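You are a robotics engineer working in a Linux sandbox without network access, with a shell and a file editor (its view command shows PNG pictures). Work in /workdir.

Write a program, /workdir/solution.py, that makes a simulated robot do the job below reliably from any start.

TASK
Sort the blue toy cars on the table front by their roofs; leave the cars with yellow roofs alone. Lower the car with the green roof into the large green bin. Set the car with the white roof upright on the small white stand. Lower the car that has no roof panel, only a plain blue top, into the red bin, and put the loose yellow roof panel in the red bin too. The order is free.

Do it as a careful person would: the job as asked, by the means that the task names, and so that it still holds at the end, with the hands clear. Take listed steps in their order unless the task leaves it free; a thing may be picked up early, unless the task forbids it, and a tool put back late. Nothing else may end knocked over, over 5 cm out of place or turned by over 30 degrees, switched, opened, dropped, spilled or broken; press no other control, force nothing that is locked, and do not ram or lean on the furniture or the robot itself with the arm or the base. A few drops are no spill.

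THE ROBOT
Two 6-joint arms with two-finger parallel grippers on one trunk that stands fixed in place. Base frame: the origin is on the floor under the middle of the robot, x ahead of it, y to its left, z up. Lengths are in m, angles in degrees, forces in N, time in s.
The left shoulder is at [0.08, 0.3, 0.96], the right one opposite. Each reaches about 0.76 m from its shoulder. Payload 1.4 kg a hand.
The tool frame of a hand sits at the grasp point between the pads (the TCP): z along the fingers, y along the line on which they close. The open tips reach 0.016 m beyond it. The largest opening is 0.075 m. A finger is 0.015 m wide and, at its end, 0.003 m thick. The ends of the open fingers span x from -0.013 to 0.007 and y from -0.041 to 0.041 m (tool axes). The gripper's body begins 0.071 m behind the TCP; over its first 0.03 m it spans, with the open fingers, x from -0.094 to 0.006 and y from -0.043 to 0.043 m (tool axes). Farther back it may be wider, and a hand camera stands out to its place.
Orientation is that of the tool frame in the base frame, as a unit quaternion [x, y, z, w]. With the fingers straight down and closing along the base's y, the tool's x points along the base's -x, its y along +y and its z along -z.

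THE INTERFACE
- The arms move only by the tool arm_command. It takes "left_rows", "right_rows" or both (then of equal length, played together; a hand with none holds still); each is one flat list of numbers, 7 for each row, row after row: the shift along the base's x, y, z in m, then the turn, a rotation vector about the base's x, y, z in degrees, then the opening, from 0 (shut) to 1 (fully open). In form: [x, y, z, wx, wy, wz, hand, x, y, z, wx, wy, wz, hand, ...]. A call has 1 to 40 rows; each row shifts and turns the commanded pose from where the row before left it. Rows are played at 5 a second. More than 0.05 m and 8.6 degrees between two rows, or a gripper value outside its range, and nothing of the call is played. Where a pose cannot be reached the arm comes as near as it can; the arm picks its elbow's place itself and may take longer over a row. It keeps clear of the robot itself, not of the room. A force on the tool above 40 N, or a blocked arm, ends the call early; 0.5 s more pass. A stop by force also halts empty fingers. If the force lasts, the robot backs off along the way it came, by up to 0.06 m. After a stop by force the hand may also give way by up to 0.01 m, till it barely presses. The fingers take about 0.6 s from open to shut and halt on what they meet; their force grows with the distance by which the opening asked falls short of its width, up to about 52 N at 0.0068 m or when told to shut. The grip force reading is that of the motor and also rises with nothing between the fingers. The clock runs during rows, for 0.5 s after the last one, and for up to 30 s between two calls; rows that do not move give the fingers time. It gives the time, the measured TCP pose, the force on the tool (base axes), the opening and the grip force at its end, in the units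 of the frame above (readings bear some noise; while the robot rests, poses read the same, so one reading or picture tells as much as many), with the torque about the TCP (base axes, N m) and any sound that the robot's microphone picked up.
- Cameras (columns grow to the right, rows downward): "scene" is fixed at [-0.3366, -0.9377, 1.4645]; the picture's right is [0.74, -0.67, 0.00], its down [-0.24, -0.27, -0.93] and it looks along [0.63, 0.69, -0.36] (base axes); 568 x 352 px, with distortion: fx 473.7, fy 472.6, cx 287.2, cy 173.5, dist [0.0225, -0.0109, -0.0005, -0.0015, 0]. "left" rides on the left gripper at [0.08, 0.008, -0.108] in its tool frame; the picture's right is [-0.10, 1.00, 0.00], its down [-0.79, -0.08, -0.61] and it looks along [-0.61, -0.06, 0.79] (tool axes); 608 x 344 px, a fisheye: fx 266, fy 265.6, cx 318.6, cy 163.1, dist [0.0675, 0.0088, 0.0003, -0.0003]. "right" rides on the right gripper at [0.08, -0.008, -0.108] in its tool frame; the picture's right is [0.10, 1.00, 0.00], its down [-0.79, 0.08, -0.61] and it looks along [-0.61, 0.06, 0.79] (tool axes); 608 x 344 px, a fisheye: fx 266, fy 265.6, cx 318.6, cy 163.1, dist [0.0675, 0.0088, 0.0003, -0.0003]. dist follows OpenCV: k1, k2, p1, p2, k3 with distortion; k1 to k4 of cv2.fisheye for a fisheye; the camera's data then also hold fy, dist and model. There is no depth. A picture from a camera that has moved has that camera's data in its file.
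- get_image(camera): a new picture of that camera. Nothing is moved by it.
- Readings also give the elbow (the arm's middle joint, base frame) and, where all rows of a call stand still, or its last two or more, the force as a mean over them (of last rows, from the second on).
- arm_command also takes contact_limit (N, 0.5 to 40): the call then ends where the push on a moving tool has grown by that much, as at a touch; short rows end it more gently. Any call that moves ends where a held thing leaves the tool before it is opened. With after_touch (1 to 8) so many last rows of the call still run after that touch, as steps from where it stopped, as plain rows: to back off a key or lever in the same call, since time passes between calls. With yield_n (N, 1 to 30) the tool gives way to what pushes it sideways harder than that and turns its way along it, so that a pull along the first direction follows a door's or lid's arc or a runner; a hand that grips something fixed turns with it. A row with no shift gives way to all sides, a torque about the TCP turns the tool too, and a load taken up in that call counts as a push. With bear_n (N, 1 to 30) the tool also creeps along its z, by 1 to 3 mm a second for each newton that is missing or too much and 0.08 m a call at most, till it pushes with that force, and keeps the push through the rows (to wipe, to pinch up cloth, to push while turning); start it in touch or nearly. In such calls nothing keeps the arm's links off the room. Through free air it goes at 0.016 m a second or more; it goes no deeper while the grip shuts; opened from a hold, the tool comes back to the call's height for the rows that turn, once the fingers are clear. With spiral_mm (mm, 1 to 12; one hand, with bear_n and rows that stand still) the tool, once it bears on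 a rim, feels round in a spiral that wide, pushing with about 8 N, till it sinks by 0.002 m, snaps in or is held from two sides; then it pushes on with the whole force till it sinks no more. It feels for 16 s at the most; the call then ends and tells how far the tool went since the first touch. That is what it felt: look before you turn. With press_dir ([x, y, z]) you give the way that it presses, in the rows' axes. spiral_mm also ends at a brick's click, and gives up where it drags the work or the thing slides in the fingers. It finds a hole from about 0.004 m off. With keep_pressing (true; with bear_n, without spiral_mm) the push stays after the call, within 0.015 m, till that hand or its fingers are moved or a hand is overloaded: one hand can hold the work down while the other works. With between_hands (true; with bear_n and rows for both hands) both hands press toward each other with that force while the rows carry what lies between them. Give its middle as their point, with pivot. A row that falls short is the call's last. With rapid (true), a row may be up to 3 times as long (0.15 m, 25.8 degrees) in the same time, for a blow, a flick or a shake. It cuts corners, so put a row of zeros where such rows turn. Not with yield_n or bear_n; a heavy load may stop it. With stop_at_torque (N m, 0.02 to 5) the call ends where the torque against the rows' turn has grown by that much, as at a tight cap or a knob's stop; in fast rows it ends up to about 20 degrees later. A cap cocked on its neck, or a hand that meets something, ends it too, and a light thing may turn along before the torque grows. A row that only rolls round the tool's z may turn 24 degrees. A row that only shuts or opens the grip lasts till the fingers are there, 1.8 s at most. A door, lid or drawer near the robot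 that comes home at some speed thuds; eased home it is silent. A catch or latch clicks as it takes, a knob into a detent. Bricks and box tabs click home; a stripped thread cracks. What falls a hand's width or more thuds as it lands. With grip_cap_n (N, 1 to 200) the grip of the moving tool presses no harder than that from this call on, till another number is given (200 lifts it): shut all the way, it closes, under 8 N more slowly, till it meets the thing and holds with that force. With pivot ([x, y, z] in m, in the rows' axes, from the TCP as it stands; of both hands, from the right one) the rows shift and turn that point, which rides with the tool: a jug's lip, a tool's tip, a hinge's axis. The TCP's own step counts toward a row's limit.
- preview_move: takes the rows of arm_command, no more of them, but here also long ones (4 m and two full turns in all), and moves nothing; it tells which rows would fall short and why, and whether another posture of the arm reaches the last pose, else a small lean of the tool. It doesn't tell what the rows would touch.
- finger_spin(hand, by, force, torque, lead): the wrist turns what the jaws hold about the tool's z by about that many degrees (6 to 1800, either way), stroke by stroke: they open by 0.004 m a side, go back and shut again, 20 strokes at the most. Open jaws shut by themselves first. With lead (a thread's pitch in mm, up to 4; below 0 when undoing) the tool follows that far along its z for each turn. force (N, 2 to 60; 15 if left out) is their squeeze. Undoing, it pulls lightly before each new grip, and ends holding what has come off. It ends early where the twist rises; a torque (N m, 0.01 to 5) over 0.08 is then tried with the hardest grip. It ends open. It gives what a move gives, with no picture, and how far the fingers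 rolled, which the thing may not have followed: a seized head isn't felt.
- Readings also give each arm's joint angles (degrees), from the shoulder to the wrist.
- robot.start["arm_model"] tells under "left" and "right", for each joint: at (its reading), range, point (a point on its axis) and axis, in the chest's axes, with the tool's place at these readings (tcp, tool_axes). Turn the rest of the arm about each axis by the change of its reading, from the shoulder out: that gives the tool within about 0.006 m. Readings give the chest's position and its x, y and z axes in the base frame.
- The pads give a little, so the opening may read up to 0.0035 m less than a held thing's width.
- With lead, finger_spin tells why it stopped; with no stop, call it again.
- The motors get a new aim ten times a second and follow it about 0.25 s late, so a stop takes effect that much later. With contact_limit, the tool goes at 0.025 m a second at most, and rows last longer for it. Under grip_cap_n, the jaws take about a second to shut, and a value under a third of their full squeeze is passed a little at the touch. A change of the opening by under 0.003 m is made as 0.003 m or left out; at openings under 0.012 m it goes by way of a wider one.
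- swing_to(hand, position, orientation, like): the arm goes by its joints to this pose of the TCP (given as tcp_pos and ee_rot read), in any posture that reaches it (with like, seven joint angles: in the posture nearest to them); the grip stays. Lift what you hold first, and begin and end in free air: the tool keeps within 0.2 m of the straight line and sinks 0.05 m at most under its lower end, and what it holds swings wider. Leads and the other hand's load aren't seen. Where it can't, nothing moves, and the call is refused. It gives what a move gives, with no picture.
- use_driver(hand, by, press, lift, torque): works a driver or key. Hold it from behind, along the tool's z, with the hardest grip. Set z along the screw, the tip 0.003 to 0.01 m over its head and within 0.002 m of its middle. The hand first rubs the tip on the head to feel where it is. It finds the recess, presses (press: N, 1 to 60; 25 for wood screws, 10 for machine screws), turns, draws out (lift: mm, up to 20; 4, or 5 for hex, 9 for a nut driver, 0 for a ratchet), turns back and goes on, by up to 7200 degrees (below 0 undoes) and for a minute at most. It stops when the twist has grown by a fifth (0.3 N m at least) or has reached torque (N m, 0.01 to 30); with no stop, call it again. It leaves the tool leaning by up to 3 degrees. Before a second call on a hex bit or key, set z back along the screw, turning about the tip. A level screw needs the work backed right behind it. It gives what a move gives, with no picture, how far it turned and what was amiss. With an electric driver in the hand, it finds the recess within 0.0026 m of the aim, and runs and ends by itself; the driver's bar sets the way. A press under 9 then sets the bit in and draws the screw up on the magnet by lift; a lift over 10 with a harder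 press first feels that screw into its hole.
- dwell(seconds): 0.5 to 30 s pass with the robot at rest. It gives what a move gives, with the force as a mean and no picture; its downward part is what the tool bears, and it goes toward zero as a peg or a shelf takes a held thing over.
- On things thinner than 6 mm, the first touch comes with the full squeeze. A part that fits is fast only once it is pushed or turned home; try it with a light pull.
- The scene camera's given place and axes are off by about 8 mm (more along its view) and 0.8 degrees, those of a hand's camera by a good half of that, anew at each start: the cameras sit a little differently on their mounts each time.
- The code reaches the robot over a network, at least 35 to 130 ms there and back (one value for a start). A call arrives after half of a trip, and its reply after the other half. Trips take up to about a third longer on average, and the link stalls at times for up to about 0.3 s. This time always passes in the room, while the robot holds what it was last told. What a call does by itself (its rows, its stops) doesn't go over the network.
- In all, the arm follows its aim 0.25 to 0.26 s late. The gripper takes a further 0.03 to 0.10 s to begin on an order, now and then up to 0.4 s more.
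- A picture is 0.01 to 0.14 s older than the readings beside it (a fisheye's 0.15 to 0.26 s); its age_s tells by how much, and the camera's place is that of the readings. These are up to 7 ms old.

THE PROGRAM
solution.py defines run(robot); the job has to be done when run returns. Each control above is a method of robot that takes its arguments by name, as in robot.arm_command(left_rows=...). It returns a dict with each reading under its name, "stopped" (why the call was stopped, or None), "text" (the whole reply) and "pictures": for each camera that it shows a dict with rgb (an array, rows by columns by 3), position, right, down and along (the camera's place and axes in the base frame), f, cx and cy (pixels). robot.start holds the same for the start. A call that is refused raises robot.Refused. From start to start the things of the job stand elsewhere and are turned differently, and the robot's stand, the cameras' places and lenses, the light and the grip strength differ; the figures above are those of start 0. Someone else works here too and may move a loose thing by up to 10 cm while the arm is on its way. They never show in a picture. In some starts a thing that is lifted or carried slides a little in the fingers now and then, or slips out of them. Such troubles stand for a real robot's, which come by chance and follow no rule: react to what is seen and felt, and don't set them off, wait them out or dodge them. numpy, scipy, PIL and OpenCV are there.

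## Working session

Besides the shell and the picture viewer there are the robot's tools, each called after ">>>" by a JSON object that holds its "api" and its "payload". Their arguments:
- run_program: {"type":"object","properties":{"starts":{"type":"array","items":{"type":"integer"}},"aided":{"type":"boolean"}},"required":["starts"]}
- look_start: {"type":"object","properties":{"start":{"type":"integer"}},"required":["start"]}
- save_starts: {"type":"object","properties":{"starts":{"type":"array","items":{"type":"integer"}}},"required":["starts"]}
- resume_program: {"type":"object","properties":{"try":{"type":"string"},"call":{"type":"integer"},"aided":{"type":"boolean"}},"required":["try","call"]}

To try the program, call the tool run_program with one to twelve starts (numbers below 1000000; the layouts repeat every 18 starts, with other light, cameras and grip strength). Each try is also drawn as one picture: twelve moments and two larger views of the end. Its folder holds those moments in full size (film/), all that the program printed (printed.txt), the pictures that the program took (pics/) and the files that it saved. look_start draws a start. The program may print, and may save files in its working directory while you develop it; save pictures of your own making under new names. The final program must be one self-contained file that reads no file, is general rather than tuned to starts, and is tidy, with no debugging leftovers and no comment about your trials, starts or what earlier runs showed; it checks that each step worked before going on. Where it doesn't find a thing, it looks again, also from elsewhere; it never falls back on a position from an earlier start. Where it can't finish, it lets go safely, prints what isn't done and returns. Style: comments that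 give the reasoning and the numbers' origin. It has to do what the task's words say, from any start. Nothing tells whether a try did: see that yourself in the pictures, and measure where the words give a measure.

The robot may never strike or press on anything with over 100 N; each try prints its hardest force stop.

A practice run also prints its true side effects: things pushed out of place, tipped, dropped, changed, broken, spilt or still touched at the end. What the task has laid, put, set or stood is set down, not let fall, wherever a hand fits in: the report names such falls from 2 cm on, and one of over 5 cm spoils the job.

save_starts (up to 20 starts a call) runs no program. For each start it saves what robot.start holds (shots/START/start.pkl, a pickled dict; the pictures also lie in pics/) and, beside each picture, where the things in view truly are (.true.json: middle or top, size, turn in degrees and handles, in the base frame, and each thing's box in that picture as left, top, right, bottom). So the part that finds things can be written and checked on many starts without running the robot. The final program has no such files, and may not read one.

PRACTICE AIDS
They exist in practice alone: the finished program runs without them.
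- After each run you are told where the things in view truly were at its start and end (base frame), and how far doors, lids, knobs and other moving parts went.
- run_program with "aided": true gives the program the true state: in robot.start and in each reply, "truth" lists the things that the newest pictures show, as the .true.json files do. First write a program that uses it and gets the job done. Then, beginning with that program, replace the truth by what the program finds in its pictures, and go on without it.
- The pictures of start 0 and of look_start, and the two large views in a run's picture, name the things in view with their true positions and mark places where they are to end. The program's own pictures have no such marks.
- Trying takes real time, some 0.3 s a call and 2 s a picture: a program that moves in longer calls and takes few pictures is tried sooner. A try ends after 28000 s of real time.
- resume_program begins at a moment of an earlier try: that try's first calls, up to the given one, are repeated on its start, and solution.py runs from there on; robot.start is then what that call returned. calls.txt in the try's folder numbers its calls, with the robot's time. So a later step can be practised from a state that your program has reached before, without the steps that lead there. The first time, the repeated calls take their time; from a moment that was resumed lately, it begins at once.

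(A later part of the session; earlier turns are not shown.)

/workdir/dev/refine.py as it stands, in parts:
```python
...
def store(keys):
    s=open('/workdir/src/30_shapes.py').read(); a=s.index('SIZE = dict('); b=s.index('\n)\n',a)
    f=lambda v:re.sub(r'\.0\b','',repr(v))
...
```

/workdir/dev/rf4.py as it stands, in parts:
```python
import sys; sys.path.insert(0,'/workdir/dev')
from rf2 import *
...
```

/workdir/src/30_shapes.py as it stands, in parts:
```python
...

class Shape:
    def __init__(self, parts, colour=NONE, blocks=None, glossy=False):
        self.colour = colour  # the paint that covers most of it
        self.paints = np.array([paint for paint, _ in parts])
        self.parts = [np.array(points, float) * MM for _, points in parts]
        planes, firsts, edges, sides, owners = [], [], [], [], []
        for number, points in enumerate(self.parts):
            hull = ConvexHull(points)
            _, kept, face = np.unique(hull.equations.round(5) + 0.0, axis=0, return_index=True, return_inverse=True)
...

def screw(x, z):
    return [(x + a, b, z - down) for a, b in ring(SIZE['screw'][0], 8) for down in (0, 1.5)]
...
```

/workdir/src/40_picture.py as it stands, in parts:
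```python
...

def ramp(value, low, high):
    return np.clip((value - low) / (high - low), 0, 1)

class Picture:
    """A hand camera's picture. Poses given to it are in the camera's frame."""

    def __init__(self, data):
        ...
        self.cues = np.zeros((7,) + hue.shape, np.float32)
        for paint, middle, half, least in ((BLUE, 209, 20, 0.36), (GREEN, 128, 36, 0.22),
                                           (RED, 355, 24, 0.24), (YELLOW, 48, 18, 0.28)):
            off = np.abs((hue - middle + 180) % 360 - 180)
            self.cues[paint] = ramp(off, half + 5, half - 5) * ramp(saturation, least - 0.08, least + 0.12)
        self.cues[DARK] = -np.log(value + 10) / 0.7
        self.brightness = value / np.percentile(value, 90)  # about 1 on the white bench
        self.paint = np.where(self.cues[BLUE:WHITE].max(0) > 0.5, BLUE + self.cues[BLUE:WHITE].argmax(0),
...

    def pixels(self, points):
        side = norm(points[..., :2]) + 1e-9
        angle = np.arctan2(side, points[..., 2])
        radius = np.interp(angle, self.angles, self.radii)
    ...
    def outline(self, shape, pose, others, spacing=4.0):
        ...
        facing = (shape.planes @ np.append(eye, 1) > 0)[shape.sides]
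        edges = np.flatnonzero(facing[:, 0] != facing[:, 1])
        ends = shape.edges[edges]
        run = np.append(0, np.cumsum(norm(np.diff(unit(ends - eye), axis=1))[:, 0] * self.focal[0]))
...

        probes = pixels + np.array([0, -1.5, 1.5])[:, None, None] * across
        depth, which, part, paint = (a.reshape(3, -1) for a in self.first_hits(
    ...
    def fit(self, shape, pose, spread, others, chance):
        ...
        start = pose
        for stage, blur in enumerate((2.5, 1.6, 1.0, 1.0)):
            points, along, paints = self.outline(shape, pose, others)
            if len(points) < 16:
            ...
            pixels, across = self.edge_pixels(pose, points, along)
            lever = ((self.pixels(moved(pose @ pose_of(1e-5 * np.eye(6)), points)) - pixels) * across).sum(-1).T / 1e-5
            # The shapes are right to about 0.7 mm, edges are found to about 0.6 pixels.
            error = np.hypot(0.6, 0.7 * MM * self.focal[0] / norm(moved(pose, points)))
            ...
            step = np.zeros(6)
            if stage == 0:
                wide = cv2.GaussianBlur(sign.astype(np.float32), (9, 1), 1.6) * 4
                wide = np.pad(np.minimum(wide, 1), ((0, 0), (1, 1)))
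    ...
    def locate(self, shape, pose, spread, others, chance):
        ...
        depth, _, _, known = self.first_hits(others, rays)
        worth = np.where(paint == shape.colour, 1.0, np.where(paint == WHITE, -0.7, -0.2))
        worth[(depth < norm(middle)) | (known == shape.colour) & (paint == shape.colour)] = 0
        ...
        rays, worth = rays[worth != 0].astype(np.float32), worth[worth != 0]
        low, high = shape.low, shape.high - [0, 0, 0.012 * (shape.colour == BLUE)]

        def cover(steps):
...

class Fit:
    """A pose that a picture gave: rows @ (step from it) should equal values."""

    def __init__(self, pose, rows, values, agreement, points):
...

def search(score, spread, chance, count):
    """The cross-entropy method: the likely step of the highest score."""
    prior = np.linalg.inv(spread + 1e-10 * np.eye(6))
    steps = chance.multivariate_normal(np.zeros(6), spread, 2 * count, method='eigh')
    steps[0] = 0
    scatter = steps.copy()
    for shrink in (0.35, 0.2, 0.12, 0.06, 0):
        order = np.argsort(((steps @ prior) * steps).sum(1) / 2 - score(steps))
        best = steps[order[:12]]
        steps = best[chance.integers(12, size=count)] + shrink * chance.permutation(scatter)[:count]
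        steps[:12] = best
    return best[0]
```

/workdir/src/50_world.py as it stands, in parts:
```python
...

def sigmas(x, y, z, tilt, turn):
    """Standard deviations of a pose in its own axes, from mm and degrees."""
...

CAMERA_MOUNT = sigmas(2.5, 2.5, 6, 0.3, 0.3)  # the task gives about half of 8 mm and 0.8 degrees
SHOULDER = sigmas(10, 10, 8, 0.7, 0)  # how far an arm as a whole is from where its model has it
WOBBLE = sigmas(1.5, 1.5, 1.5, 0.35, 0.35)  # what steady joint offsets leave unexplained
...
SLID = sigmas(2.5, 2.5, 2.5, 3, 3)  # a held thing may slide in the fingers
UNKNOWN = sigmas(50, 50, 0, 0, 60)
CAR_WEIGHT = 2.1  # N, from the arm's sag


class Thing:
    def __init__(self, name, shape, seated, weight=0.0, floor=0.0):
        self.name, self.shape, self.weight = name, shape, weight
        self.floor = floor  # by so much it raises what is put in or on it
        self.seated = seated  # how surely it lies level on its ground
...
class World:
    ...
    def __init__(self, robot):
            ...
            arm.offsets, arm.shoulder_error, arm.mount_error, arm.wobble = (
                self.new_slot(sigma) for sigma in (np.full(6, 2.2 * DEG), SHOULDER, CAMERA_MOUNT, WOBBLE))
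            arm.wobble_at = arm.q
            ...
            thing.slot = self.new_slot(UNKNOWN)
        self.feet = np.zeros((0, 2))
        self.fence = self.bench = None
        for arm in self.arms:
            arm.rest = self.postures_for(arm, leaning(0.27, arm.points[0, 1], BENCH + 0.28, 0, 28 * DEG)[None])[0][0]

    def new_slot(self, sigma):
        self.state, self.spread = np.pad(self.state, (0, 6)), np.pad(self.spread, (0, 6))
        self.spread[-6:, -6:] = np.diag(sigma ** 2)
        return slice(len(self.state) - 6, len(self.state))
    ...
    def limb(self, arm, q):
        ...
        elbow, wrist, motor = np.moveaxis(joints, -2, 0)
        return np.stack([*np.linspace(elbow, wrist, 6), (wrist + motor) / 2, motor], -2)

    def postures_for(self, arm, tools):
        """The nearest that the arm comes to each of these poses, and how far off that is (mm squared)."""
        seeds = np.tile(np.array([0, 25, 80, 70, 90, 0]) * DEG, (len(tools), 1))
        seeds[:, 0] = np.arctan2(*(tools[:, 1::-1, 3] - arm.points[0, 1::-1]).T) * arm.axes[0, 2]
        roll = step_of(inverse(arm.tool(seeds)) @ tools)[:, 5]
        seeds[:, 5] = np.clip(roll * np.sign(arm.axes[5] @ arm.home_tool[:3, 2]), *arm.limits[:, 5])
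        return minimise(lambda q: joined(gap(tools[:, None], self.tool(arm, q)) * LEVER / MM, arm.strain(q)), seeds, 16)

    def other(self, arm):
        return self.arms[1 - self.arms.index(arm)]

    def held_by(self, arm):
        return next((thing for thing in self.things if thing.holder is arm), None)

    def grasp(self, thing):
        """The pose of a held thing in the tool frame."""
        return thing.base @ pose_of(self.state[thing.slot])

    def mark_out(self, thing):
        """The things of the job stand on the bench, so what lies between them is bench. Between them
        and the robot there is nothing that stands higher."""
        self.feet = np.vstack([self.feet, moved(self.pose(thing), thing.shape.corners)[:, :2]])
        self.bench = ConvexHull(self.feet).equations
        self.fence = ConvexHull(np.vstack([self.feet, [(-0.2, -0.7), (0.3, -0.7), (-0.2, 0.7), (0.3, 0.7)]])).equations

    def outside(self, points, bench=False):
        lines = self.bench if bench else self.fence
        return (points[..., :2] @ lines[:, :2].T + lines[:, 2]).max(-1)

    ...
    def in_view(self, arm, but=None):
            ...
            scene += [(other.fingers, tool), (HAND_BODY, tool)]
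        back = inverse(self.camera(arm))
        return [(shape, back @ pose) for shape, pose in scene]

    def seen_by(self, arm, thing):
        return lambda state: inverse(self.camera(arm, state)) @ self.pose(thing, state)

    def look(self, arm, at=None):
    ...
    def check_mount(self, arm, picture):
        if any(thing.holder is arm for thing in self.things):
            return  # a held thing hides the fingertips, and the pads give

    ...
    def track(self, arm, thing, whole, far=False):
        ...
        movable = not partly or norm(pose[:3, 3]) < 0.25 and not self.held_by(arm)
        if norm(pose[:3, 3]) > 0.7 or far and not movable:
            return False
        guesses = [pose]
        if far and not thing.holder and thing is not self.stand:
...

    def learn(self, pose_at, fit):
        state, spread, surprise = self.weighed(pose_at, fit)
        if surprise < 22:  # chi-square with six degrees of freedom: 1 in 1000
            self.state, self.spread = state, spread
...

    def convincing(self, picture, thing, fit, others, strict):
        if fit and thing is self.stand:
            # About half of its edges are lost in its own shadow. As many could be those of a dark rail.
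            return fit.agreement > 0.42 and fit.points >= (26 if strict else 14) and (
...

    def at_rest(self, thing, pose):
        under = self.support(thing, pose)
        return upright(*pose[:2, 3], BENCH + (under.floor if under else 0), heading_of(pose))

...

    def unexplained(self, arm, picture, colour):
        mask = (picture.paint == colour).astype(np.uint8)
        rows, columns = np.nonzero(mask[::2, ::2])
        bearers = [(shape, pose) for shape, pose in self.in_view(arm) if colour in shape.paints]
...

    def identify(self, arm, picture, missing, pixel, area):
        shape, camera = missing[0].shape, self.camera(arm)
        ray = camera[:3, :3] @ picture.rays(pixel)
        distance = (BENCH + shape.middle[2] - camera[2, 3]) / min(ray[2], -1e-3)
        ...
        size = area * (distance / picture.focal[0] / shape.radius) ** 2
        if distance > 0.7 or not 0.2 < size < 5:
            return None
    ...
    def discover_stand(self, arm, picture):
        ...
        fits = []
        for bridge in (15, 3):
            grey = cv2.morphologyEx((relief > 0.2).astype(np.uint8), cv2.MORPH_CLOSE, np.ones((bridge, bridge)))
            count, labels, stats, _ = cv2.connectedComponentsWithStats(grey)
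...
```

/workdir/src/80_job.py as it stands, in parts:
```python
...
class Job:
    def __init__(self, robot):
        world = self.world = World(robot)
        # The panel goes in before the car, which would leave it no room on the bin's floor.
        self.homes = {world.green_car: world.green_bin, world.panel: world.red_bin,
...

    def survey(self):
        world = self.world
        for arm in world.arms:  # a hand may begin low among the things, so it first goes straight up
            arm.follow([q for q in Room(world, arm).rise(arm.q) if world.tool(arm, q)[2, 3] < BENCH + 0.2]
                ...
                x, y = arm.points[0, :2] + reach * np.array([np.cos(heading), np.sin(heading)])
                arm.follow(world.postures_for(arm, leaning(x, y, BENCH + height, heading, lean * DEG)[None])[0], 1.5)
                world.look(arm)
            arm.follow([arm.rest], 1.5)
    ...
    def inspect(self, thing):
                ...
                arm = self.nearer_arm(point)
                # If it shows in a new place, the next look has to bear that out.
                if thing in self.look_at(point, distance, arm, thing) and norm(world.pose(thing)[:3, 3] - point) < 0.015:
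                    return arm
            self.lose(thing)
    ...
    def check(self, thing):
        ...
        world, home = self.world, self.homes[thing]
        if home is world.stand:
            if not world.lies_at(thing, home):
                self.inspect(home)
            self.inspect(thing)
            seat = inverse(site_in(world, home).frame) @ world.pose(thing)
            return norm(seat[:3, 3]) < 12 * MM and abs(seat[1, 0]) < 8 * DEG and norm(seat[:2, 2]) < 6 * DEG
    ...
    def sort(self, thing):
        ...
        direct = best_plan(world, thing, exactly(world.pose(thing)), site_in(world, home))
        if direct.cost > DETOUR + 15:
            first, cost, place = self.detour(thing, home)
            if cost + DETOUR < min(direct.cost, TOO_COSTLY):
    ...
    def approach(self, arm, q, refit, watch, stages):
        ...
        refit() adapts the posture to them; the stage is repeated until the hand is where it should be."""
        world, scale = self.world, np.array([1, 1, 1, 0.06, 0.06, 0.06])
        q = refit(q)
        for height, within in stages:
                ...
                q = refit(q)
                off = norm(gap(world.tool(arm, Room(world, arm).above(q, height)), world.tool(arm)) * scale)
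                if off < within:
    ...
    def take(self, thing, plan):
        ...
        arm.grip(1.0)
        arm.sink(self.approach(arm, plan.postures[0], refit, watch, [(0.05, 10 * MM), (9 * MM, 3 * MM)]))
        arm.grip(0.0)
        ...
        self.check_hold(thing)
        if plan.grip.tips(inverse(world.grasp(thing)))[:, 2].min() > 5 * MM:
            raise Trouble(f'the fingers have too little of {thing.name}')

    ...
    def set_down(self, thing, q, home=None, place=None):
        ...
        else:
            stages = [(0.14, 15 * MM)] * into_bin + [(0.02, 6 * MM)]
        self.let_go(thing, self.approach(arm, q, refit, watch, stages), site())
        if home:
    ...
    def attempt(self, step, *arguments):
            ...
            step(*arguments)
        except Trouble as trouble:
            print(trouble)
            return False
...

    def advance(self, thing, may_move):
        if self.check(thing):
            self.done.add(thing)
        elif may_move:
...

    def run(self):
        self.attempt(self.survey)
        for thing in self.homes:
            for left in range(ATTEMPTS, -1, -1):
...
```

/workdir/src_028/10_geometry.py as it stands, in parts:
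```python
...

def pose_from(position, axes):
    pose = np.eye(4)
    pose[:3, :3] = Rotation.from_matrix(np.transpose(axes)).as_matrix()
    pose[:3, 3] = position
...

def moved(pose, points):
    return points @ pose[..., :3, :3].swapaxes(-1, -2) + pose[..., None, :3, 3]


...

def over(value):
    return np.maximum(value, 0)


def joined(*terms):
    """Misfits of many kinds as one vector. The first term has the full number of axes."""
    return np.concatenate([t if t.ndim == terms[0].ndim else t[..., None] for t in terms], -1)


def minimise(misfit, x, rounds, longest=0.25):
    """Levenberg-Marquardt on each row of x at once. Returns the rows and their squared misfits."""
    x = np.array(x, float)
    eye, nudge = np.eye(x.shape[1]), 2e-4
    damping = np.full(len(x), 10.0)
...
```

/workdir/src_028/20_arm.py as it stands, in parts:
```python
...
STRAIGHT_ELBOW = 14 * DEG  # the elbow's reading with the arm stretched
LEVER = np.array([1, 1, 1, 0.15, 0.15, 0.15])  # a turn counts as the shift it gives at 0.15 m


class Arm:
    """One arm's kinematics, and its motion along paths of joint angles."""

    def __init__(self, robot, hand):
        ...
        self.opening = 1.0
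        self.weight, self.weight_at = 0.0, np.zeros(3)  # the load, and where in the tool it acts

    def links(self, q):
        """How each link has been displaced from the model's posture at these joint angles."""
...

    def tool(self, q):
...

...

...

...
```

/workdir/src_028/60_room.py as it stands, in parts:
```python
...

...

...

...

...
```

```bash
cd /workdir && export OMP_NUM_THREADS=1 && rm -rf src_029 && cp -r src src_029 && cat > src/00_head.py <<'EOF'
"""Sorts the blue toy cars on the bench front by their roofs.

The arms are soft and are read several degrees wrong, so the work is guided by the hand cameras:

* Each thing has a small painted model. Laying its edges on a picture gives its pose to the camera.
* One Kalman filter takes all such poses and estimates where the things are and how the arms err.
* For each move a grip and two postures, one to take and one to set down, are chosen together, so that
  the hand and its load clear everything. If no one grip does both, the thing is set down on the way.
* The hand comes down by stages and looks at each. Afterwards a fresh look has to show the thing at its
  home. After any trouble the hands are emptied and drawn back, and the step begins anew.

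Lengths are in metres and angles in radians, except in the tables of sizes, which are in millimetres.
"""
import cv2
import numpy as np
from scipy.spatial import ConvexHull
from scipy.spatial.transform import Rotation

HANDS = ('left', 'right')
MM = 0.001
DEG = np.pi / 180
BENCH = 0.85  # height of the bench top over the floor
OPEN = 0.075  # the fingers' largest opening


class Trouble(Exception):
    """A step could not be done; the text says why."""
EOF
cat > /tmp/e.py <<'EOF'
import sys; sys.path.insert(0,'/workdir/dev')
from sub import *
f='src/10_geometry.py'
sub(f,"def pose_from(position, axes):\n",'def pose_from(position, axes):\n    """The pose with these x, y and z axes, which need not be exactly square."""\n',
"def moved(pose, points):\n",'def moved(pose, points):\n    """The points, given in the pose\'s frame, in the frame that the pose is given in."""\n',
"def over(value):\n    return np.maximum(value, 0)\n","""def over(value):
    return np.maximum(value, 0)


def ramp(value, low, high):
    \"\"\"0 at low and before it, 1 at high and beyond it.\"\"\"
    return np.clip((value - low) / (high - low), 0, 1)


def sigmas(x, y, z, tilt, turn):
    \"\"\"Standard deviations of a pose in its own axes, from mm and degrees.\"\"\"
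    return np.array([x * MM, y * MM, z * MM, tilt * DEG, tilt * DEG, turn * DEG])
""")
open(f,'a').write('''

def search(score, spread, chance, count):
    """The cross-entropy method: the step that best combines a high score with being likely under spread."""
    prior = np.linalg.inv(spread + 1e-10 * np.eye(6))
    steps = chance.multivariate_normal(np.zeros(6), spread, 2 * count, method='eigh')
    steps[0] = 0
    scatter = steps.copy()
    for shrink in (0.35, 0.2, 0.12, 0.06, 0):
        order = np.argsort(((steps @ prior) * steps).sum(1) / 2 - score(steps))
        best = steps[order[:12]]
        steps = best[chance.integers(12, size=count)] + shrink * chance.permutation(scatter)[:count]
        steps[:12] = best
    return best[0]
''')
f='src/20_arm.py'
sub(f,"""LEVER = np.array([1, 1, 1, 0.15, 0.15, 0.15])  # a turn counts as the shift it gives at 0.15 m
""","""LEVER = np.array([1, 1, 1, 0.15, 0.15, 0.15])  # a turn counts as the shift it gives at 0.15 m
# The same for a hand that is about to land: a turn counts at the fingers' length. The height matters least,
# as the landing takes it up, and it is the hardest to set, as the shoulder sticks and then jumps.
LANDING = np.array([1, 1, 0.4, 0.06, 0.06, 0.06])
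""",
"""        self.weight, self.weight_at = 0.0, np.zeros(3)  # the load, and where in the tool it acts
""","""        self.weight, self.weight_at = 0.0, np.zeros(3)  # the load, and where in the tool it acts
        self.rest = None  # the posture in which it waits, high and out of the other arm's way
        self.picture, self.seen = None, []  # its last picture, and the things that this confirmed
""",
"""    def tool(self, q):
        return""",'''    def tool(self, q):
        """The tool's pose as it would be read at these joint angles."""
        return''',
"goal, scale = self.tool(self.goal), np.array([1, 1, 1, 0.05, 0.05, 0.05])","goal = self.tool(self.goal)",
"self.reading) * scale)","self.reading) * LANDING)",
"""            better = minimise(lambda q: np.concatenate(
                [gap(goal, self.tool(q)) * scale / (0.5 * MM), (q - self.q) * reluctance], -1), [self.q], 3)[0][0]
""","""            better = minimise(lambda q: joined(
                gap(goal, self.tool(q)) * LANDING / (0.5 * MM), (q - self.q) * reluctance), [self.q], 3)[0][0]
""",
"""        self.q = minimise(lambda q: np.concatenate(
            [gap(self.reading, self.tool(q)) * LEVER / (0.15 * MM), (q - rough) / (0.3 * DEG)], -1),
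            [rough], 2)[0][0]
""","""        self.q = minimise(lambda q: joined(
            gap(self.reading, self.tool(q)) * LEVER / (0.15 * MM), (q - rough) / (0.3 * DEG)), [rough], 2)[0][0]
""",
"    def grip(self, opening):\n",'    def grip(self, opening):\n        """Four still rows give the fingers their 0.6 s."""\n')
cut(f,"        rows = []\n","            if reply['stopped']","""        steps = []
        for last, aim in zip([self.aim] + aims, aims):
            step = gap(aim, last)
            parts = 1 + int(max(norm(step[:3]) / 0.045, norm(step[3:]) / (8 * DEG)))
            steps += [step / parts] * parts
        for first in range(0, len(steps), 40):
            call = steps[first:first + 40]
            rows = np.ravel([[*step[:3], *step[3:] / DEG, self.opening] for step in call]).tolist()
            reply = self.robot.arm_command(**{self.hand + '_rows': rows})
            self.read(reply)
            for step in call:
                self.aim = pose_from(self.aim[:3, 3] + step[:3], (pose_of(step) @ self.aim)[:3, :3].T)
""")
sub(f,'the 0.05 m and 8.6 degrees that a row may have."""','the 0.05 m and 8.6 degrees that a row may have, 40 to a call."""')

f='src/40_picture.py'
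cut(f,"def ramp(value","class Picture",'''# Hue, its tolerance (degrees) and the least saturation of each paint, in pictures freed of their colour cast.
PAINTS = {BLUE: (209, 20, 0.36), GREEN: (128, 36, 0.22), RED: (355, 24, 0.24), YELLOW: (48, 18, 0.28)}


class Fit:
    """A pose that a picture gave: rows @ (step from it) should equal values, each give or take 1."""

    def __init__(self, pose, rows, values, agreement, points):
        basis, self.rows = np.linalg.qr(rows)
        self.pose, self.values = pose, basis.T @ values
        self.agreement, self.points = agreement, points  # the share and the number of edge points found


''')
s=open(f).read(); open(f,'w').write(s[:s.rindex("\n\nclass Fit:")])
sub(f,"""        for paint, middle, half, least in ((BLUE, 209, 20, 0.36), (GREEN, 128, 36, 0.22),
                                           (RED, 355, 24, 0.24), (YELLOW, 48, 18, 0.28)):
""","""        for paint, (middle, half, least) in PAINTS.items():
""","        self.cues[DARK] = -np.log(value + 10) / 0.7\n","        self.cues[DARK] = -np.log(value + 10) / 0.7  # half the brightness makes 1\n",
"    def pixels(self, points):\n",'    def pixels(self, points):\n        """Where the points show, by OpenCV\'s fisheye model."""\n',
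'''"""A hand camera's picture. Poses given to it are in the camera's frame."""''','''"""A hand camera's picture. Poses given to it are in the camera's frame; others is a list of the
    (shape, pose) of all else that is known to be around, which may hide what is looked for."""''',
"        edges = np.flatnonzero(facing[:, 0] != facing[:, 1])\n","        edges = np.flatnonzero(facing[:, 0] != facing[:, 1])  # the rim of each convex part\n",
"        probes = pixels + np.array","        # Rays on and just beside each point tell whether it is hidden, and whether the paint changes there.\n        probes = pixels + np.array",
"        for stage, blur in enumerate((2.5, 1.6, 1.0, 1.0)):\n","        for stage, blur in enumerate((2.5, 1.6, 1.0, 1.0)):  # ever less tolerant of edges that lie off\n",
"""            lever = ((self.pixels(moved(pose @ pose_of(1e-5 * np.eye(6)), points)) - pixels) * across).sum(-1).T / 1e-5
""","""            nudged = self.pixels(moved(pose @ pose_of(1e-5 * np.eye(6)), points))
            lever = ((nudged - pixels) * across).sum(-1).T / 1e-5  # how a step of the pose moves each edge
""","            if stage == 0:\n","            if stage == 0:  # the nearest edge may be the wrong one, so a broad search comes first\n",
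"        worth = np.where(paint == shape.colour","        # Covering its own colour gains, covering the bench loses, and much else may be a detail on it.\n        worth = np.where(paint == shape.colour",
"""        low, high = shape.low, shape.high - [0, 0, 0.012 * (shape.colour == BLUE)]
""","""        low, high = shape.low, shape.high - [0, 0, 0.012 * (shape.colour == BLUE)]  # a cabin fills little
""")

f='src/50_world.py'
cut(f,"def sigmas(","CAMERA_MOUNT =","")
sub(f,"""UNKNOWN = sigmas(50, 50, 0, 0, 60)
""","""UNKNOWN = sigmas(50, 50, 0, 0, 60)  # so wide that the picture alone decides
""","self.new_slot(sigma) for sigma in (np.full(6, 2.2 * DEG), SHOULDER, CAMERA_MOUNT, WOBBLE))","self.new_slot(sigma) for sigma in (JOINT_OFFSETS, SHOULDER, CAMERA_MOUNT, WOBBLE))",
"SHOULDER = sigmas","JOINT_OFFSETS = np.full(6, 2.2 * DEG)  # together they give the task's 2 to 6 degrees at the fingertips\nSHOULDER = sigmas",
"class Thing:\n",'class Thing:\n    """A thing of the job, and what is known of it apart from the filter\'s correction."""\n\n',
"""        self.feet = np.zeros((0, 2))
        self.fence = self.bench = None
        for arm in self.arms:
            arm.rest = self.postures_for(arm, leaning(0.27, arm.points[0, 1], BENCH + 0.28, 0, 28 * DEG)[None])[0][0]
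""","""        self.feet = np.zeros((0, 2))  # all points of the bench that a thing has been seen to stand over
        self.fence = self.bench = None
        for arm in self.arms:  # each waits before its shoulder, short of the bench and above all that is on it
            waiting = leaning(0.27, arm.points[0, 1], BENCH + 0.28, 0, 28 * DEG)
            arm.rest = self.postures_for(arm, waiting[None])[0][0]
""","    def new_slot(self, sigma):\n",'    def new_slot(self, sigma):\n        """Six more numbers in the filter\'s state."""\n',
"""        return minimise(lambda q: joined(gap(tools[:, None], self.tool(arm, q)) * LEVER / MM, arm.strain(q)), seeds, 16)
""","""        return minimise(lambda q: joined(
            gap(tools[:, None], self.tool(arm, q)) * LEVER / MM, arm.strain(q)), seeds, 16)
""","""        self.fence = ConvexHull(np.vstack([self.feet, [(-0.2, -0.7), (0.3, -0.7), (-0.2, 0.7), (0.3, 0.7)]])).equations
""","""        robot = [(x, y) for x in (-0.2, 0.3) for y in (-0.7, 0.7)]
        self.fence = ConvexHull(np.vstack([self.feet, robot])).equations
""","    def outside(self, points, bench=False):\n",'    def outside(self, points, bench=False):\n        """How far each point lies beyond the fence, or beyond the known bench; below 0 within."""\n',
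"    def seen_by(self, arm, thing):\n",'    def seen_by(self, arm, thing):\n        """The thing\'s pose in that arm\'s camera frame, as a function of the state."""\n',
"""        back = inverse(self.camera(arm))
        nearest = sorted""","""        # What looks largest comes first: it corrects the arm best, which narrows the search for the rest.
        back = inverse(self.camera(arm))
        nearest = sorted""",
"""        if any(thing.holder is arm for thing in self.things):
""",'''        """The hand's own fingers show how its camera sits."""
        if self.held_by(arm):
''',"    def learn(self, pose_at, fit):\n",'    def learn(self, pose_at, fit):\n        """Corrects the state by the fit, unless the two are at odds."""\n',
"    def convincing(self, picture, thing, fit, others, strict):\n",'    def convincing(self, picture, thing, fit, others, strict):\n        """Whether edges and colours bear the fit out. It takes more (strict) to tell of a new place."""\n',
"            return False\n        return body > 0.6","            return False  # the cars differ only by their roofs\n        return body > 0.6",
"    def at_rest(self, thing, pose):\n",'    def at_rest(self, thing, pose):\n        """The pose, set level on what is under it."""\n',
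"    def unexplained(self, arm, picture, colour):\n",'    def unexplained(self, arm, picture, colour):\n        """The pixels of that colour, less those on known things that bear it."""\n',
"    def identify(self, arm, picture, missing, pixel, area):\n",'    def identify(self, arm, picture, missing, pixel, area):\n        """Which of the missing things, if any, makes the patch of that area around the pixel."""\n',
"        if norm(pose[:3, 3]) > 0.7 or far and not movable:\n","        if norm(pose[:3, 3]) > SIGHT or far and not movable:\n","if distance > 0.7 or not","if distance > SIGHT or not",
"CAR_WEIGHT = 2.1","SIGHT = 0.7  # from farther off a roof is under 20 pixels wide\nCAR_WEIGHT = 2.1",
"        for bridge in (15, 3):\n","        for bridge in (15, 3):  # its white top may split the island, and a wide bridge may join it to a rail\n")

f='src/60_room.py'
sub(f,"RUNG = 12.5 * MM\n","RUNG = 12.5 * MM  # the step in which a way up or down is planned\n",
"FINGER = np.vstack","# The hand in its tool frame (a finger's y counts from its pad), and the loads in their own frames.\nFINGER = np.vstack",
'''"""What one arm has to keep clear of, as the world is now believed to be."""''','''"""What one arm has to keep clear of, as the world is now believed to be, apart from the thing but.
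    With alone, the other arm is taken to have made way."""''',
"""        return self.distance(points, 2 * len(FINGER) * landing) - np.concatenate([FINGER[:, 3], FINGER[:, 3], body[:, 3], [0.04] * 8])
""","""        radii = np.concatenate([FINGER[:, 3], FINGER[:, 3], body[:, 3], [0.04] * 8])
        return self.distance(points, 2 * len(FINGER) * landing) - radii
""","    def load_clearance(self, thing, pose, landing=True):\n",'    def load_clearance(self, thing, pose, landing=True):\n        """The same for a load at that pose."""\n',
"""            return joined((unit(ray) - camera[..., :3, :3] @ ahead) / (5 * DEG), (norm(ray) - distance) / 0.04,
                          (unit(ray)[..., 2] + 0.85) / 0.12, over(aside - side * (tool[..., 1, 3] - point[1])) / 0.01,
                          over(0.22 - tool[..., 0, 3]) / 0.01, over(BENCH + 0.16 - tool[..., 2, 3]) / 0.01,
""","""            return joined((unit(ray) - camera[..., :3, :3] @ ahead) / (5 * DEG), (norm(ray) - distance) / 0.04,
                          (unit(ray)[..., 2] + 0.85) / 0.12,  # about 60 degrees down shows roofs and sides
                          over(aside - side * (tool[..., 1, 3] - point[1])) / 0.01,
                          over(0.22 - tool[..., 0, 3]) / 0.01,  # clear of the trunk
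                          over(BENCH + 0.16 - tool[..., 2, 3]) / 0.01,  # above a bin, wherever it may be
""","""        near = leaning(point[0] - 0.08 * np.cos(heading), point[1] - 0.08 * np.sin(heading), BENCH + 0.2, heading, 20 * DEG)
        postures, costs = minimise(misfit, np.vstack([self.world.postures_for(self.arm, near)[0], self.arm.rest]), 25)
""","""        x, y = point[0] - 0.08 * np.cos(heading), point[1] - 0.08 * np.sin(heading)
        seeds = self.world.postures_for(self.arm, leaning(x, y, BENCH + 0.2, heading, 20 * DEG))[0]
        postures, costs = minimise(misfit, np.vstack([seeds, self.arm.rest]), 25)
""")

f='src/70_plan.py'
sub(f,"\nOPEN = 0.075\nLEEWAY","# Each wish is a misfit: a deviation over what is tolerable. A plan's cost is the sum of their squares.\n\nLEEWAY",
"TIP = np.array([(x, y, 0.016) for x in (-0.005, 0.006) for y in (-0.5, 0.5)])  # y is in openings","# The corners of the fingertips in the tool frame; y is in openings.\nTIP = np.array([(x, y, 0.016) for x in (-0.005, 0.006) for y in (-0.5, 0.5)])",
"        self.frame, self.width, self.dislike = frame, width, dislike\n","        self.frame, self.width = frame, width\n        self.dislike = dislike  # a misfit for a hold that is less sure than the others\n")
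cut(f,"        return np.stack([tips[..., 2]","class Site:",'''        return np.stack([
            tips[..., 2].min(-1) / (0.2 * MM), across / (0.2 * MM), along / LEEWAY, (along / LEEWAY) ** 2 * 3,
            over(behind - self.pillar) / (0.5 * MM),
            local[..., 0, 1] / (0.4 * DEG), local[..., 2, 1] / (1.5 * DEG),  # the pads lie flat on the thing
            (lean - 20 * DEG) / (18 * DEG),  # with a slight lean the camera sees the thing best
            over(np.abs(lean - 33 * DEG) - 53 * DEG) / DEG,  # from -20 to 86 degrees the hand clears it
            self.dislike + 0 * lean], -1)


def grips_of(thing):
    """A car is 84 mm wide, so it is taken by its cabin, with the fingertips just above its shoulders.
    A roof panel, on a car or loose, can also be taken by its front and rear edges."""
    # Each way: x and z of the fingertips (mm), the hand's turn (degrees), then width, dislike and pillar.
    if thing.shape.colour == YELLOW:
        ways = [(0, -1.5, 0, 0.057, 1, np.inf), (0, -1.5, 90, 0.045, 0, np.inf)]
    elif thing.shape.paints[-1] == BLUE:
        ways = [(-15, 49, 0, 0.052, 0, 0.015)]
    else:
        ways = [(-16, 49, 0, 0.057, 0, np.inf), (-18, 57, 90, 0.045, 6, np.inf)]
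    return [Grip(upright(x * MM, 0, z * MM, (turn + half) * DEG), *rest)
            for x, z, turn, *rest in ways for half in (0, 180)]


''')
sub(f,'''either way round, give or take so much."""''','''either way round, give or take shift (mm), turn and
    tilt (degrees) and a fall (mm). The fingers open there by opening; walls are a bin's half length and width."""''',
"""        self.roomy = shift > 5
""","""        self.roomy = shift > 5  # there is a choice, which is used to keep clear of other things
""","""        # From 2 cm on it is a drop, not a setting down.
        terms = [local[..., :2, 3] / self.shift, local[..., 1, 0] / self.turn, local[..., :2, 2] / self.tilt,
                 lowest / self.fall, over(fall - 14 * MM) / (1.5 * MM), over(-np.minimum(lowest, tips + 2 * MM)) / (0.2 * MM)]
""","""        terms = [local[..., :2, 3] / self.shift, local[..., 1, 0] / self.turn, local[..., :2, 2] / self.tilt,
                 lowest / self.fall,
                 over(fall - 14 * MM) / (1.5 * MM),  # from 2 cm on it is a drop, not a setting down
                 over(-np.minimum(lowest, tips + 2 * MM)) / (0.2 * MM)]  # nothing goes through the ground
""","def exactly(pose):\n",'def exactly(pose):\n    """The site of a thing that is to be taken where it stands."""\n',
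"class Plan:\n",'class Plan:\n    """grasp is the tool\'s pose in the thing\'s frame; the postures are those to take and to set down."""\n\n')
cut(f,"        count = 60\n","def best_plan",'''        # The seeds: 60 random grasps and places, of which those that the arm reaches best are kept.
        count = 60
        lean, along = chance.uniform(-10 * DEG, 85 * DEG, count), chance.uniform(-1, 1, count) * LEEWAY
        grasps = grip.frame @ leaning(along - 0.016 * np.sin(lean), 0, 0.016 * np.cos(lean) + 0.004, 0, lean)
        starts = source.samples(chance, count) if source.roomy else source.frame
        tools = np.concatenate([starts @ grasps, target.samples(chance, count) @ grasps])
        postures, costs = world.postures_for(arm, tools)
        costs = costs[:count] + costs[count:]
        if costs.min() > 60 ** 2:  # 6 cm out of reach
            continue
        # The unknowns: both postures, and the grasp as a step from a usual one, scaled to suit the angles.
        usual, scale = grip.frame @ leaning(0, 0, 0, 0, 30 * DEG), np.array([0.2, 0.2, 0.2, 1, 1, 1])
        x = np.hstack([postures[:count], postures[count:], step_of(inverse(usual) @ grasps) / scale])

        def misfit(x):
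            grasp, terms = usual @ pose_of(x[..., 12:] * scale), []
            for site, q in ((source, x[..., :6]), (target, x[..., 6:12])):
                tool = world.tool(arm, q)
                terms += [site.misfit(room, thing, tool @ inverse(grasp), tool, grip.width),
                          posture_misfit(room, q, grip.width + site.opening)]
            return joined(grip.misfit(grasp), *terms)
        for keep, rounds in ((40, 0), (10, 15), (3, 40)):
            x, costs = minimise(misfit, x[np.argsort(costs)[:keep]], rounds)
        best = x[costs.argmin()]
        plans.append(Plan(costs.min(), arm, grip, usual @ pose_of(best[12:] * scale), (best[:6], best[6:12])))
    return plans


''')
f='src/80_job.py'
sub(f,"        world, scale = self.world, np.array([1, 1, 1, 0.06, 0.06, 0.06])\n","        world = self.world\n","world.tool(arm)) * scale)","world.tool(arm)) * LANDING)",
"        except Trouble as trouble:\n","        except (Trouble, self.world.robot.Refused, ValueError) as trouble:  # the last is a failed computation\n",
"    def survey(self):\n",'    def survey(self):\n        """Each hand sweeps its half of the bench. The looks from several postures also show its errors."""\n',
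"""                arm.follow(world.postures_for(arm, leaning(x, y, BENCH + height, heading, lean * DEG)[None])[0], 1.5)
""","""                tool = leaning(x, y, BENCH + height, heading, lean * DEG)
                arm.follow(world.postures_for(arm, tool[None])[0], 1.5)
""","""                if thing in self.look_at(point, distance, arm, thing) and norm(world.pose(thing)[:3, 3] - point) < 0.015:
""","""                if thing in seen and norm(world.pose(thing)[:3, 3] - point) < 15 * MM:
""","                # If it shows in a new place","                seen = self.look_at(point, distance, arm, thing)\n                # If it shows in a new place",
"            seat = inverse(site_in","            # A car that rides on one of the 8 mm lips is higher or more tilted than this allows.\n            seat = inverse(site_in",
"        if direct.cost > DETOUR + 15:\n","        if direct.cost > DETOUR + 15:  # even two easy legs cost about 15\n",
"        arm.sink(self.approach","        # At 5 cm the fingertips are above the thing; at 9 mm they have 9 mm a side to spare around it.\n        arm.sink(self.approach",
"""        if plan.grip.tips(inverse(world.grasp(thing)))[:, 2].min() > 5 * MM:
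""","""        if plan.grip.tips(inverse(world.grasp(thing)))[:, 2].min() > 5 * MM:  # about half of the hold
""","""        if home is world.stand:
            stages""","""        if home is world.stand:  # the last stage is just above the lips, and as exact as they need it
            stages""","        else:\n            stages = [(0.14","        else:  # a bin's first stage is just above its rim\n            stages = [(0.14",
"    def advance(self, thing, may_move):\n",'    def advance(self, thing, may_move):\n        """Each attempt begins with a check, which also judges the attempt before it."""\n',
"    def run(self):\n",'    def run(self):\n        """Does the things in turn, and goes on to the next only with both hands empty."""\n',
"""        self.attempt(self.survey)
""","""        self.attempt(self.survey)
""")
EOF
python /tmp/e.py && python - <<'EOF'
import sys; sys.path.insert(0,'/workdir/dev')
from sub import *
f='src/30_shapes.py'
cut(f,"def screw(x, z):",None,'''# The left half of a car's body, as convex pieces that share their end sections.
NOSE = [(82, 12.5, 14), (81.5, 12.5, 27), (78.5, 30.5, 11.5), (79, 29.5, 29), (73, 20, 37.5), (69.5, 39, 10.5),
        (71, 39.5, 30.5), (67, 33, 38.5), (48, 40, 8), (49, 42.5, 32), (48.5, 36, 43), (48, 15, 43)]
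DOOR_FRONT = [(19.5, 36, 9), (20, 39, 29), (19, 36.5, 40.5), (18.5, 28.5, 47)]
DOOR_BACK = [(-25, 36, 8.5), (-24.5, 39.5, 28.5), (-25, 37.5, 41), (-25, 28, 46)]
TAIL = [(-52, 40, 8), (-51.5, 42.5, 32.5), (-52.5, 35.5, 45.5), (-72, 38, 9.5), (-72.5, 40, 34.5), (-73, 31.5, 45),
        (-78, 31, 12), (-79, 30.5, 38), (-80.5, 14, 14.5), (-81, 14.5, 41)]
CABIN = [(20, 32, 45.5), (-52, 30, 45), (5.5, 25.5, 60.5), (-39, 25, 59.5)]
# Its dark panes.
WINDSCREEN = [(18.5, 24, 47), (8, 20.5, 57)]
REAR_WINDOW = [(-52.5, 24, 46), (-39, 20, 58)]
GRILLE = [(82, 13.5, 17), (82, 13.5, 22.5)]
SIDE_WINDOW = [(7, 29.5, 46.5), (-34.5, 28.5, 47), (0.5, 27, 57), (-32, 26.5, 56.5)]
# A quarter of a roof panel's plate, which is 45 by 57 mm with round corners.
PLATE = [(22.5, 23, 4), (20.5, 26, 4.5), (14.5, 28.5, 4.5), (22.5, 22.5, 5.5), (20, 25.5, 5.5), (15, 28, 5.5),
         (19, 12, 7)]
# A finger's outline from its tip to its root: x, thickness, z in the tool frame.
FINGER_END = [(6, 2.5, 16.5), (-5.5, 2.5, 17.5)]
FINGER_MIDDLE = [(6.5, 6.5, -10), (-19, 5, 1)]
FINGER_ROOT = [(7, 21.5, -47.5), (-41, 8, -33.5), (-54, 20, -51)]
# The rest of the hand, as far as it may hide things: the fingers' slides, the rail between them, the motor.
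HAND_BODY = Shape([(DARK, points) for points in (
    box((-94, 9), (-66, -30), (-75, -48)), box((-94, 9), (30, 66), (-75, -48)),
    box((-94, 6), (-30, 30), (-75, -60)), box((-94, 9), (-45, 45), (-190, -75)))])


def screw_head(x, z):
    return [(x + a, b, z - down) for a, b in ring(4.5, 8) for down in (0, 1.5)]


def wheel(x):
    """Tyre, rim and hub of a left wheel."""
    return [(paint, [(x + a, y, 17 + b) for a, b in ring(radius, corners) for y in ys]) for paint, radius, corners, ys
            in ((DARK, 17, 16, (32, 42.5)), (WHITE, 11.5, 16, (42.5, 42.8)), (RED, 4.5, 8, (42.5, 43.7)))]


def roof_panel(paint, x, z):
    """The parts of a panel: four tabs, and the plate on them."""
    signs = [(a, b) for a in (-1, 1) for b in (-1, 1)]
    tabs = [box((x + a * 5, x + a * 13), (b * 26.5, b * 28), (z, z + 4.5)) for a, b in signs]
    plate = [(x + a * u, b * v, z + w) for u, v, w in PLATE for a, b in signs]
    return [(paint, points) for points in tabs + [plate]]


def car_shape(roof):
    """A car with a roof panel of that paint, or with none (BLUE). The roof is its last part."""
    parts = [(BLUE, both_sides(points))
             for points in (NOSE + DOOR_FRONT, DOOR_FRONT + DOOR_BACK, DOOR_BACK + TAIL, CABIN)]
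    for pane in (WINDSCREEN, REAR_WINDOW, GRILLE):
        parts.append((DARK, both_sides([(x - np.sign(x) * back, y, z) for x, y, z in pane for back in (0, 0.5)])))
    left = [(DARK, [(x, y - back, z) for x, y, z in SIDE_WINDOW for back in (0, 0.5)])] + wheel(48.5) + wheel(-51)
    parts += left + [(paint, other_side(points)) for paint, points in left] + [(RED, screw_head(33, 47))]
    if roof == BLUE:
        parts += [(RED, screw_head(-24.5, 65.5)), (BLUE, box((-36, 3), (-22, 22), (59, 60.5)))]
    else:
        parts += [(RED, screw_head(-24, 65))] + roof_panel(roof, -18.5, 57.5)
    return Shape(parts, BLUE, blocks=[box((-81, 82), (-42, 42), (0, 46)), box((-46, 13), (-29, 29), (46, 65))])


def bin_shape(paint):
    """An open bin that widens a little upward. Its front wall is low and bears a white label."""
    end, side, height, front, wall = 116, 74.5, 125, 69, 3

    def piece(xs, ys, zs):  # x and y as at the rim
        return [(x - np.sign(x) * 3 * (1 - z / height), y - np.sign(y) * 5.5 * (1 - z / height), z)
                for x, y, z in box(xs, ys, zs)]
    left = [piece((-end, end), (side - wall, side), (0, height)),
            piece((end - wall, end), (side - 10.5, side), (front, height))]  # a post beside the open front
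    walls = left + [other_side(points) for points in left] + [
        piece((-end, wall - end), (-side, side), (0, height)),
        piece((end - wall, end), (-side, side), (0, front)),
        piece((-end, 15 - end), (-side, side), (107, 111))]  # a ledge along the back wall
    floor = piece((-end, end), (-side, side), (0, 5))
    label = piece((end - 1, end + 3.5), (-56, 56), (34.5, 55))
    return Shape([(paint, points) for points in walls + [floor]] + [(WHITE, label)], paint, blocks=walls, glossy=True)


def stand_shape():
    """A plate on a pedestal, with a lip at each end and a lipped tab at each side. It is as white as
    the bench; what shows are its upright faces, which are darker. So each piece is dark with a white top."""
    pieces = [((-89, 89), (-25, 25), 34, 38), ((-14, 14), (-44.5, 44.5), 34, 38)]
    for sign in (-1, 1):
        pieces += [((sign * 85, sign * 89), (-25, 25), 38, 46), ((-14, 14), (sign * 41.5, sign * 44.5), 38, 41.5)]
    return Shape([(DARK, box(xs, ys, (low, high - 0.1))) for xs, ys, low, high in pieces] +
                 [(WHITE, box(xs, ys, (high - 0.1, high))) for xs, ys, _, high in pieces] +
                 [(NONE, box((-25, 25), (-26.5, 26.5), (0, 3)))])  # the foot, which its own shadow hides


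def fingers_shape(width):
    """The two fingers in the tool frame, that far apart."""
    pieces = [[(x, width / MM / 2 + y * out, z) for x, y, z in points for out in (0, 1)]
              for points in (FINGER_END + FINGER_MIDDLE, FINGER_MIDDLE + FINGER_ROOT)]
    return Shape([(DARK, points) for points in pieces + [other_side(points) for points in pieces]])
''')
sub(f,"class Shape:\n",'''class Shape:
    """parts is a list of (paint, corner points). The blocks, if given, stand for it in keeping clear of it."""

''',"        for number, points in enumerate(self.parts):\n","        for number, points in enumerate(self.parts):  # each part's faces, and the edges where two of them meet\n")
EOF
./build.sh final; awk 'length>120{print FILENAME": "FNR": "length}' src/*.py; python -m pyflakes solution.py 2>/dev/null; python - <<'EOF'
import glob,numpy as np
def ns(d):
    g={}; exec(''.join(open(f).read() for f in sorted(glob.glob(d+'/*.py'))),g); return g
a,b=ns('src_029'),ns('src')
for e in ('car_shape(GREEN)','car_shape(BLUE)','bin_shape(RED)','stand_shape()','fingers_shape(0.05)','HAND_BODY','Shape(roof_panel(YELLOW,0,0),YELLOW)'):
    s,t=eval(e,a),eval(e,b); print(e,np.abs(np.vstack(s.parts)-np.vstack(t.parts)).max(),(s.paints==t.paints).all(),np.abs(s.blocks-t.blocks).max())
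EOF
```

```text
1769 solution.py
car_shape(GREEN) 0.0 True 0.0
car_shape(BLUE) 0.0 True 0.0
bin_shape(RED) 0.0 True 0.0
stand_shape() 0.0 True 0.0
fingers_shape(0.05) 0.0 True 0.0
HAND_BODY 0.0 True 0.0
Shape(roof_panel(YELLOW,0,0),YELLOW) 0.0 True 0.0
```

```bash
cd /workdir && ./build.sh
```

```text
1825 solution.py
```

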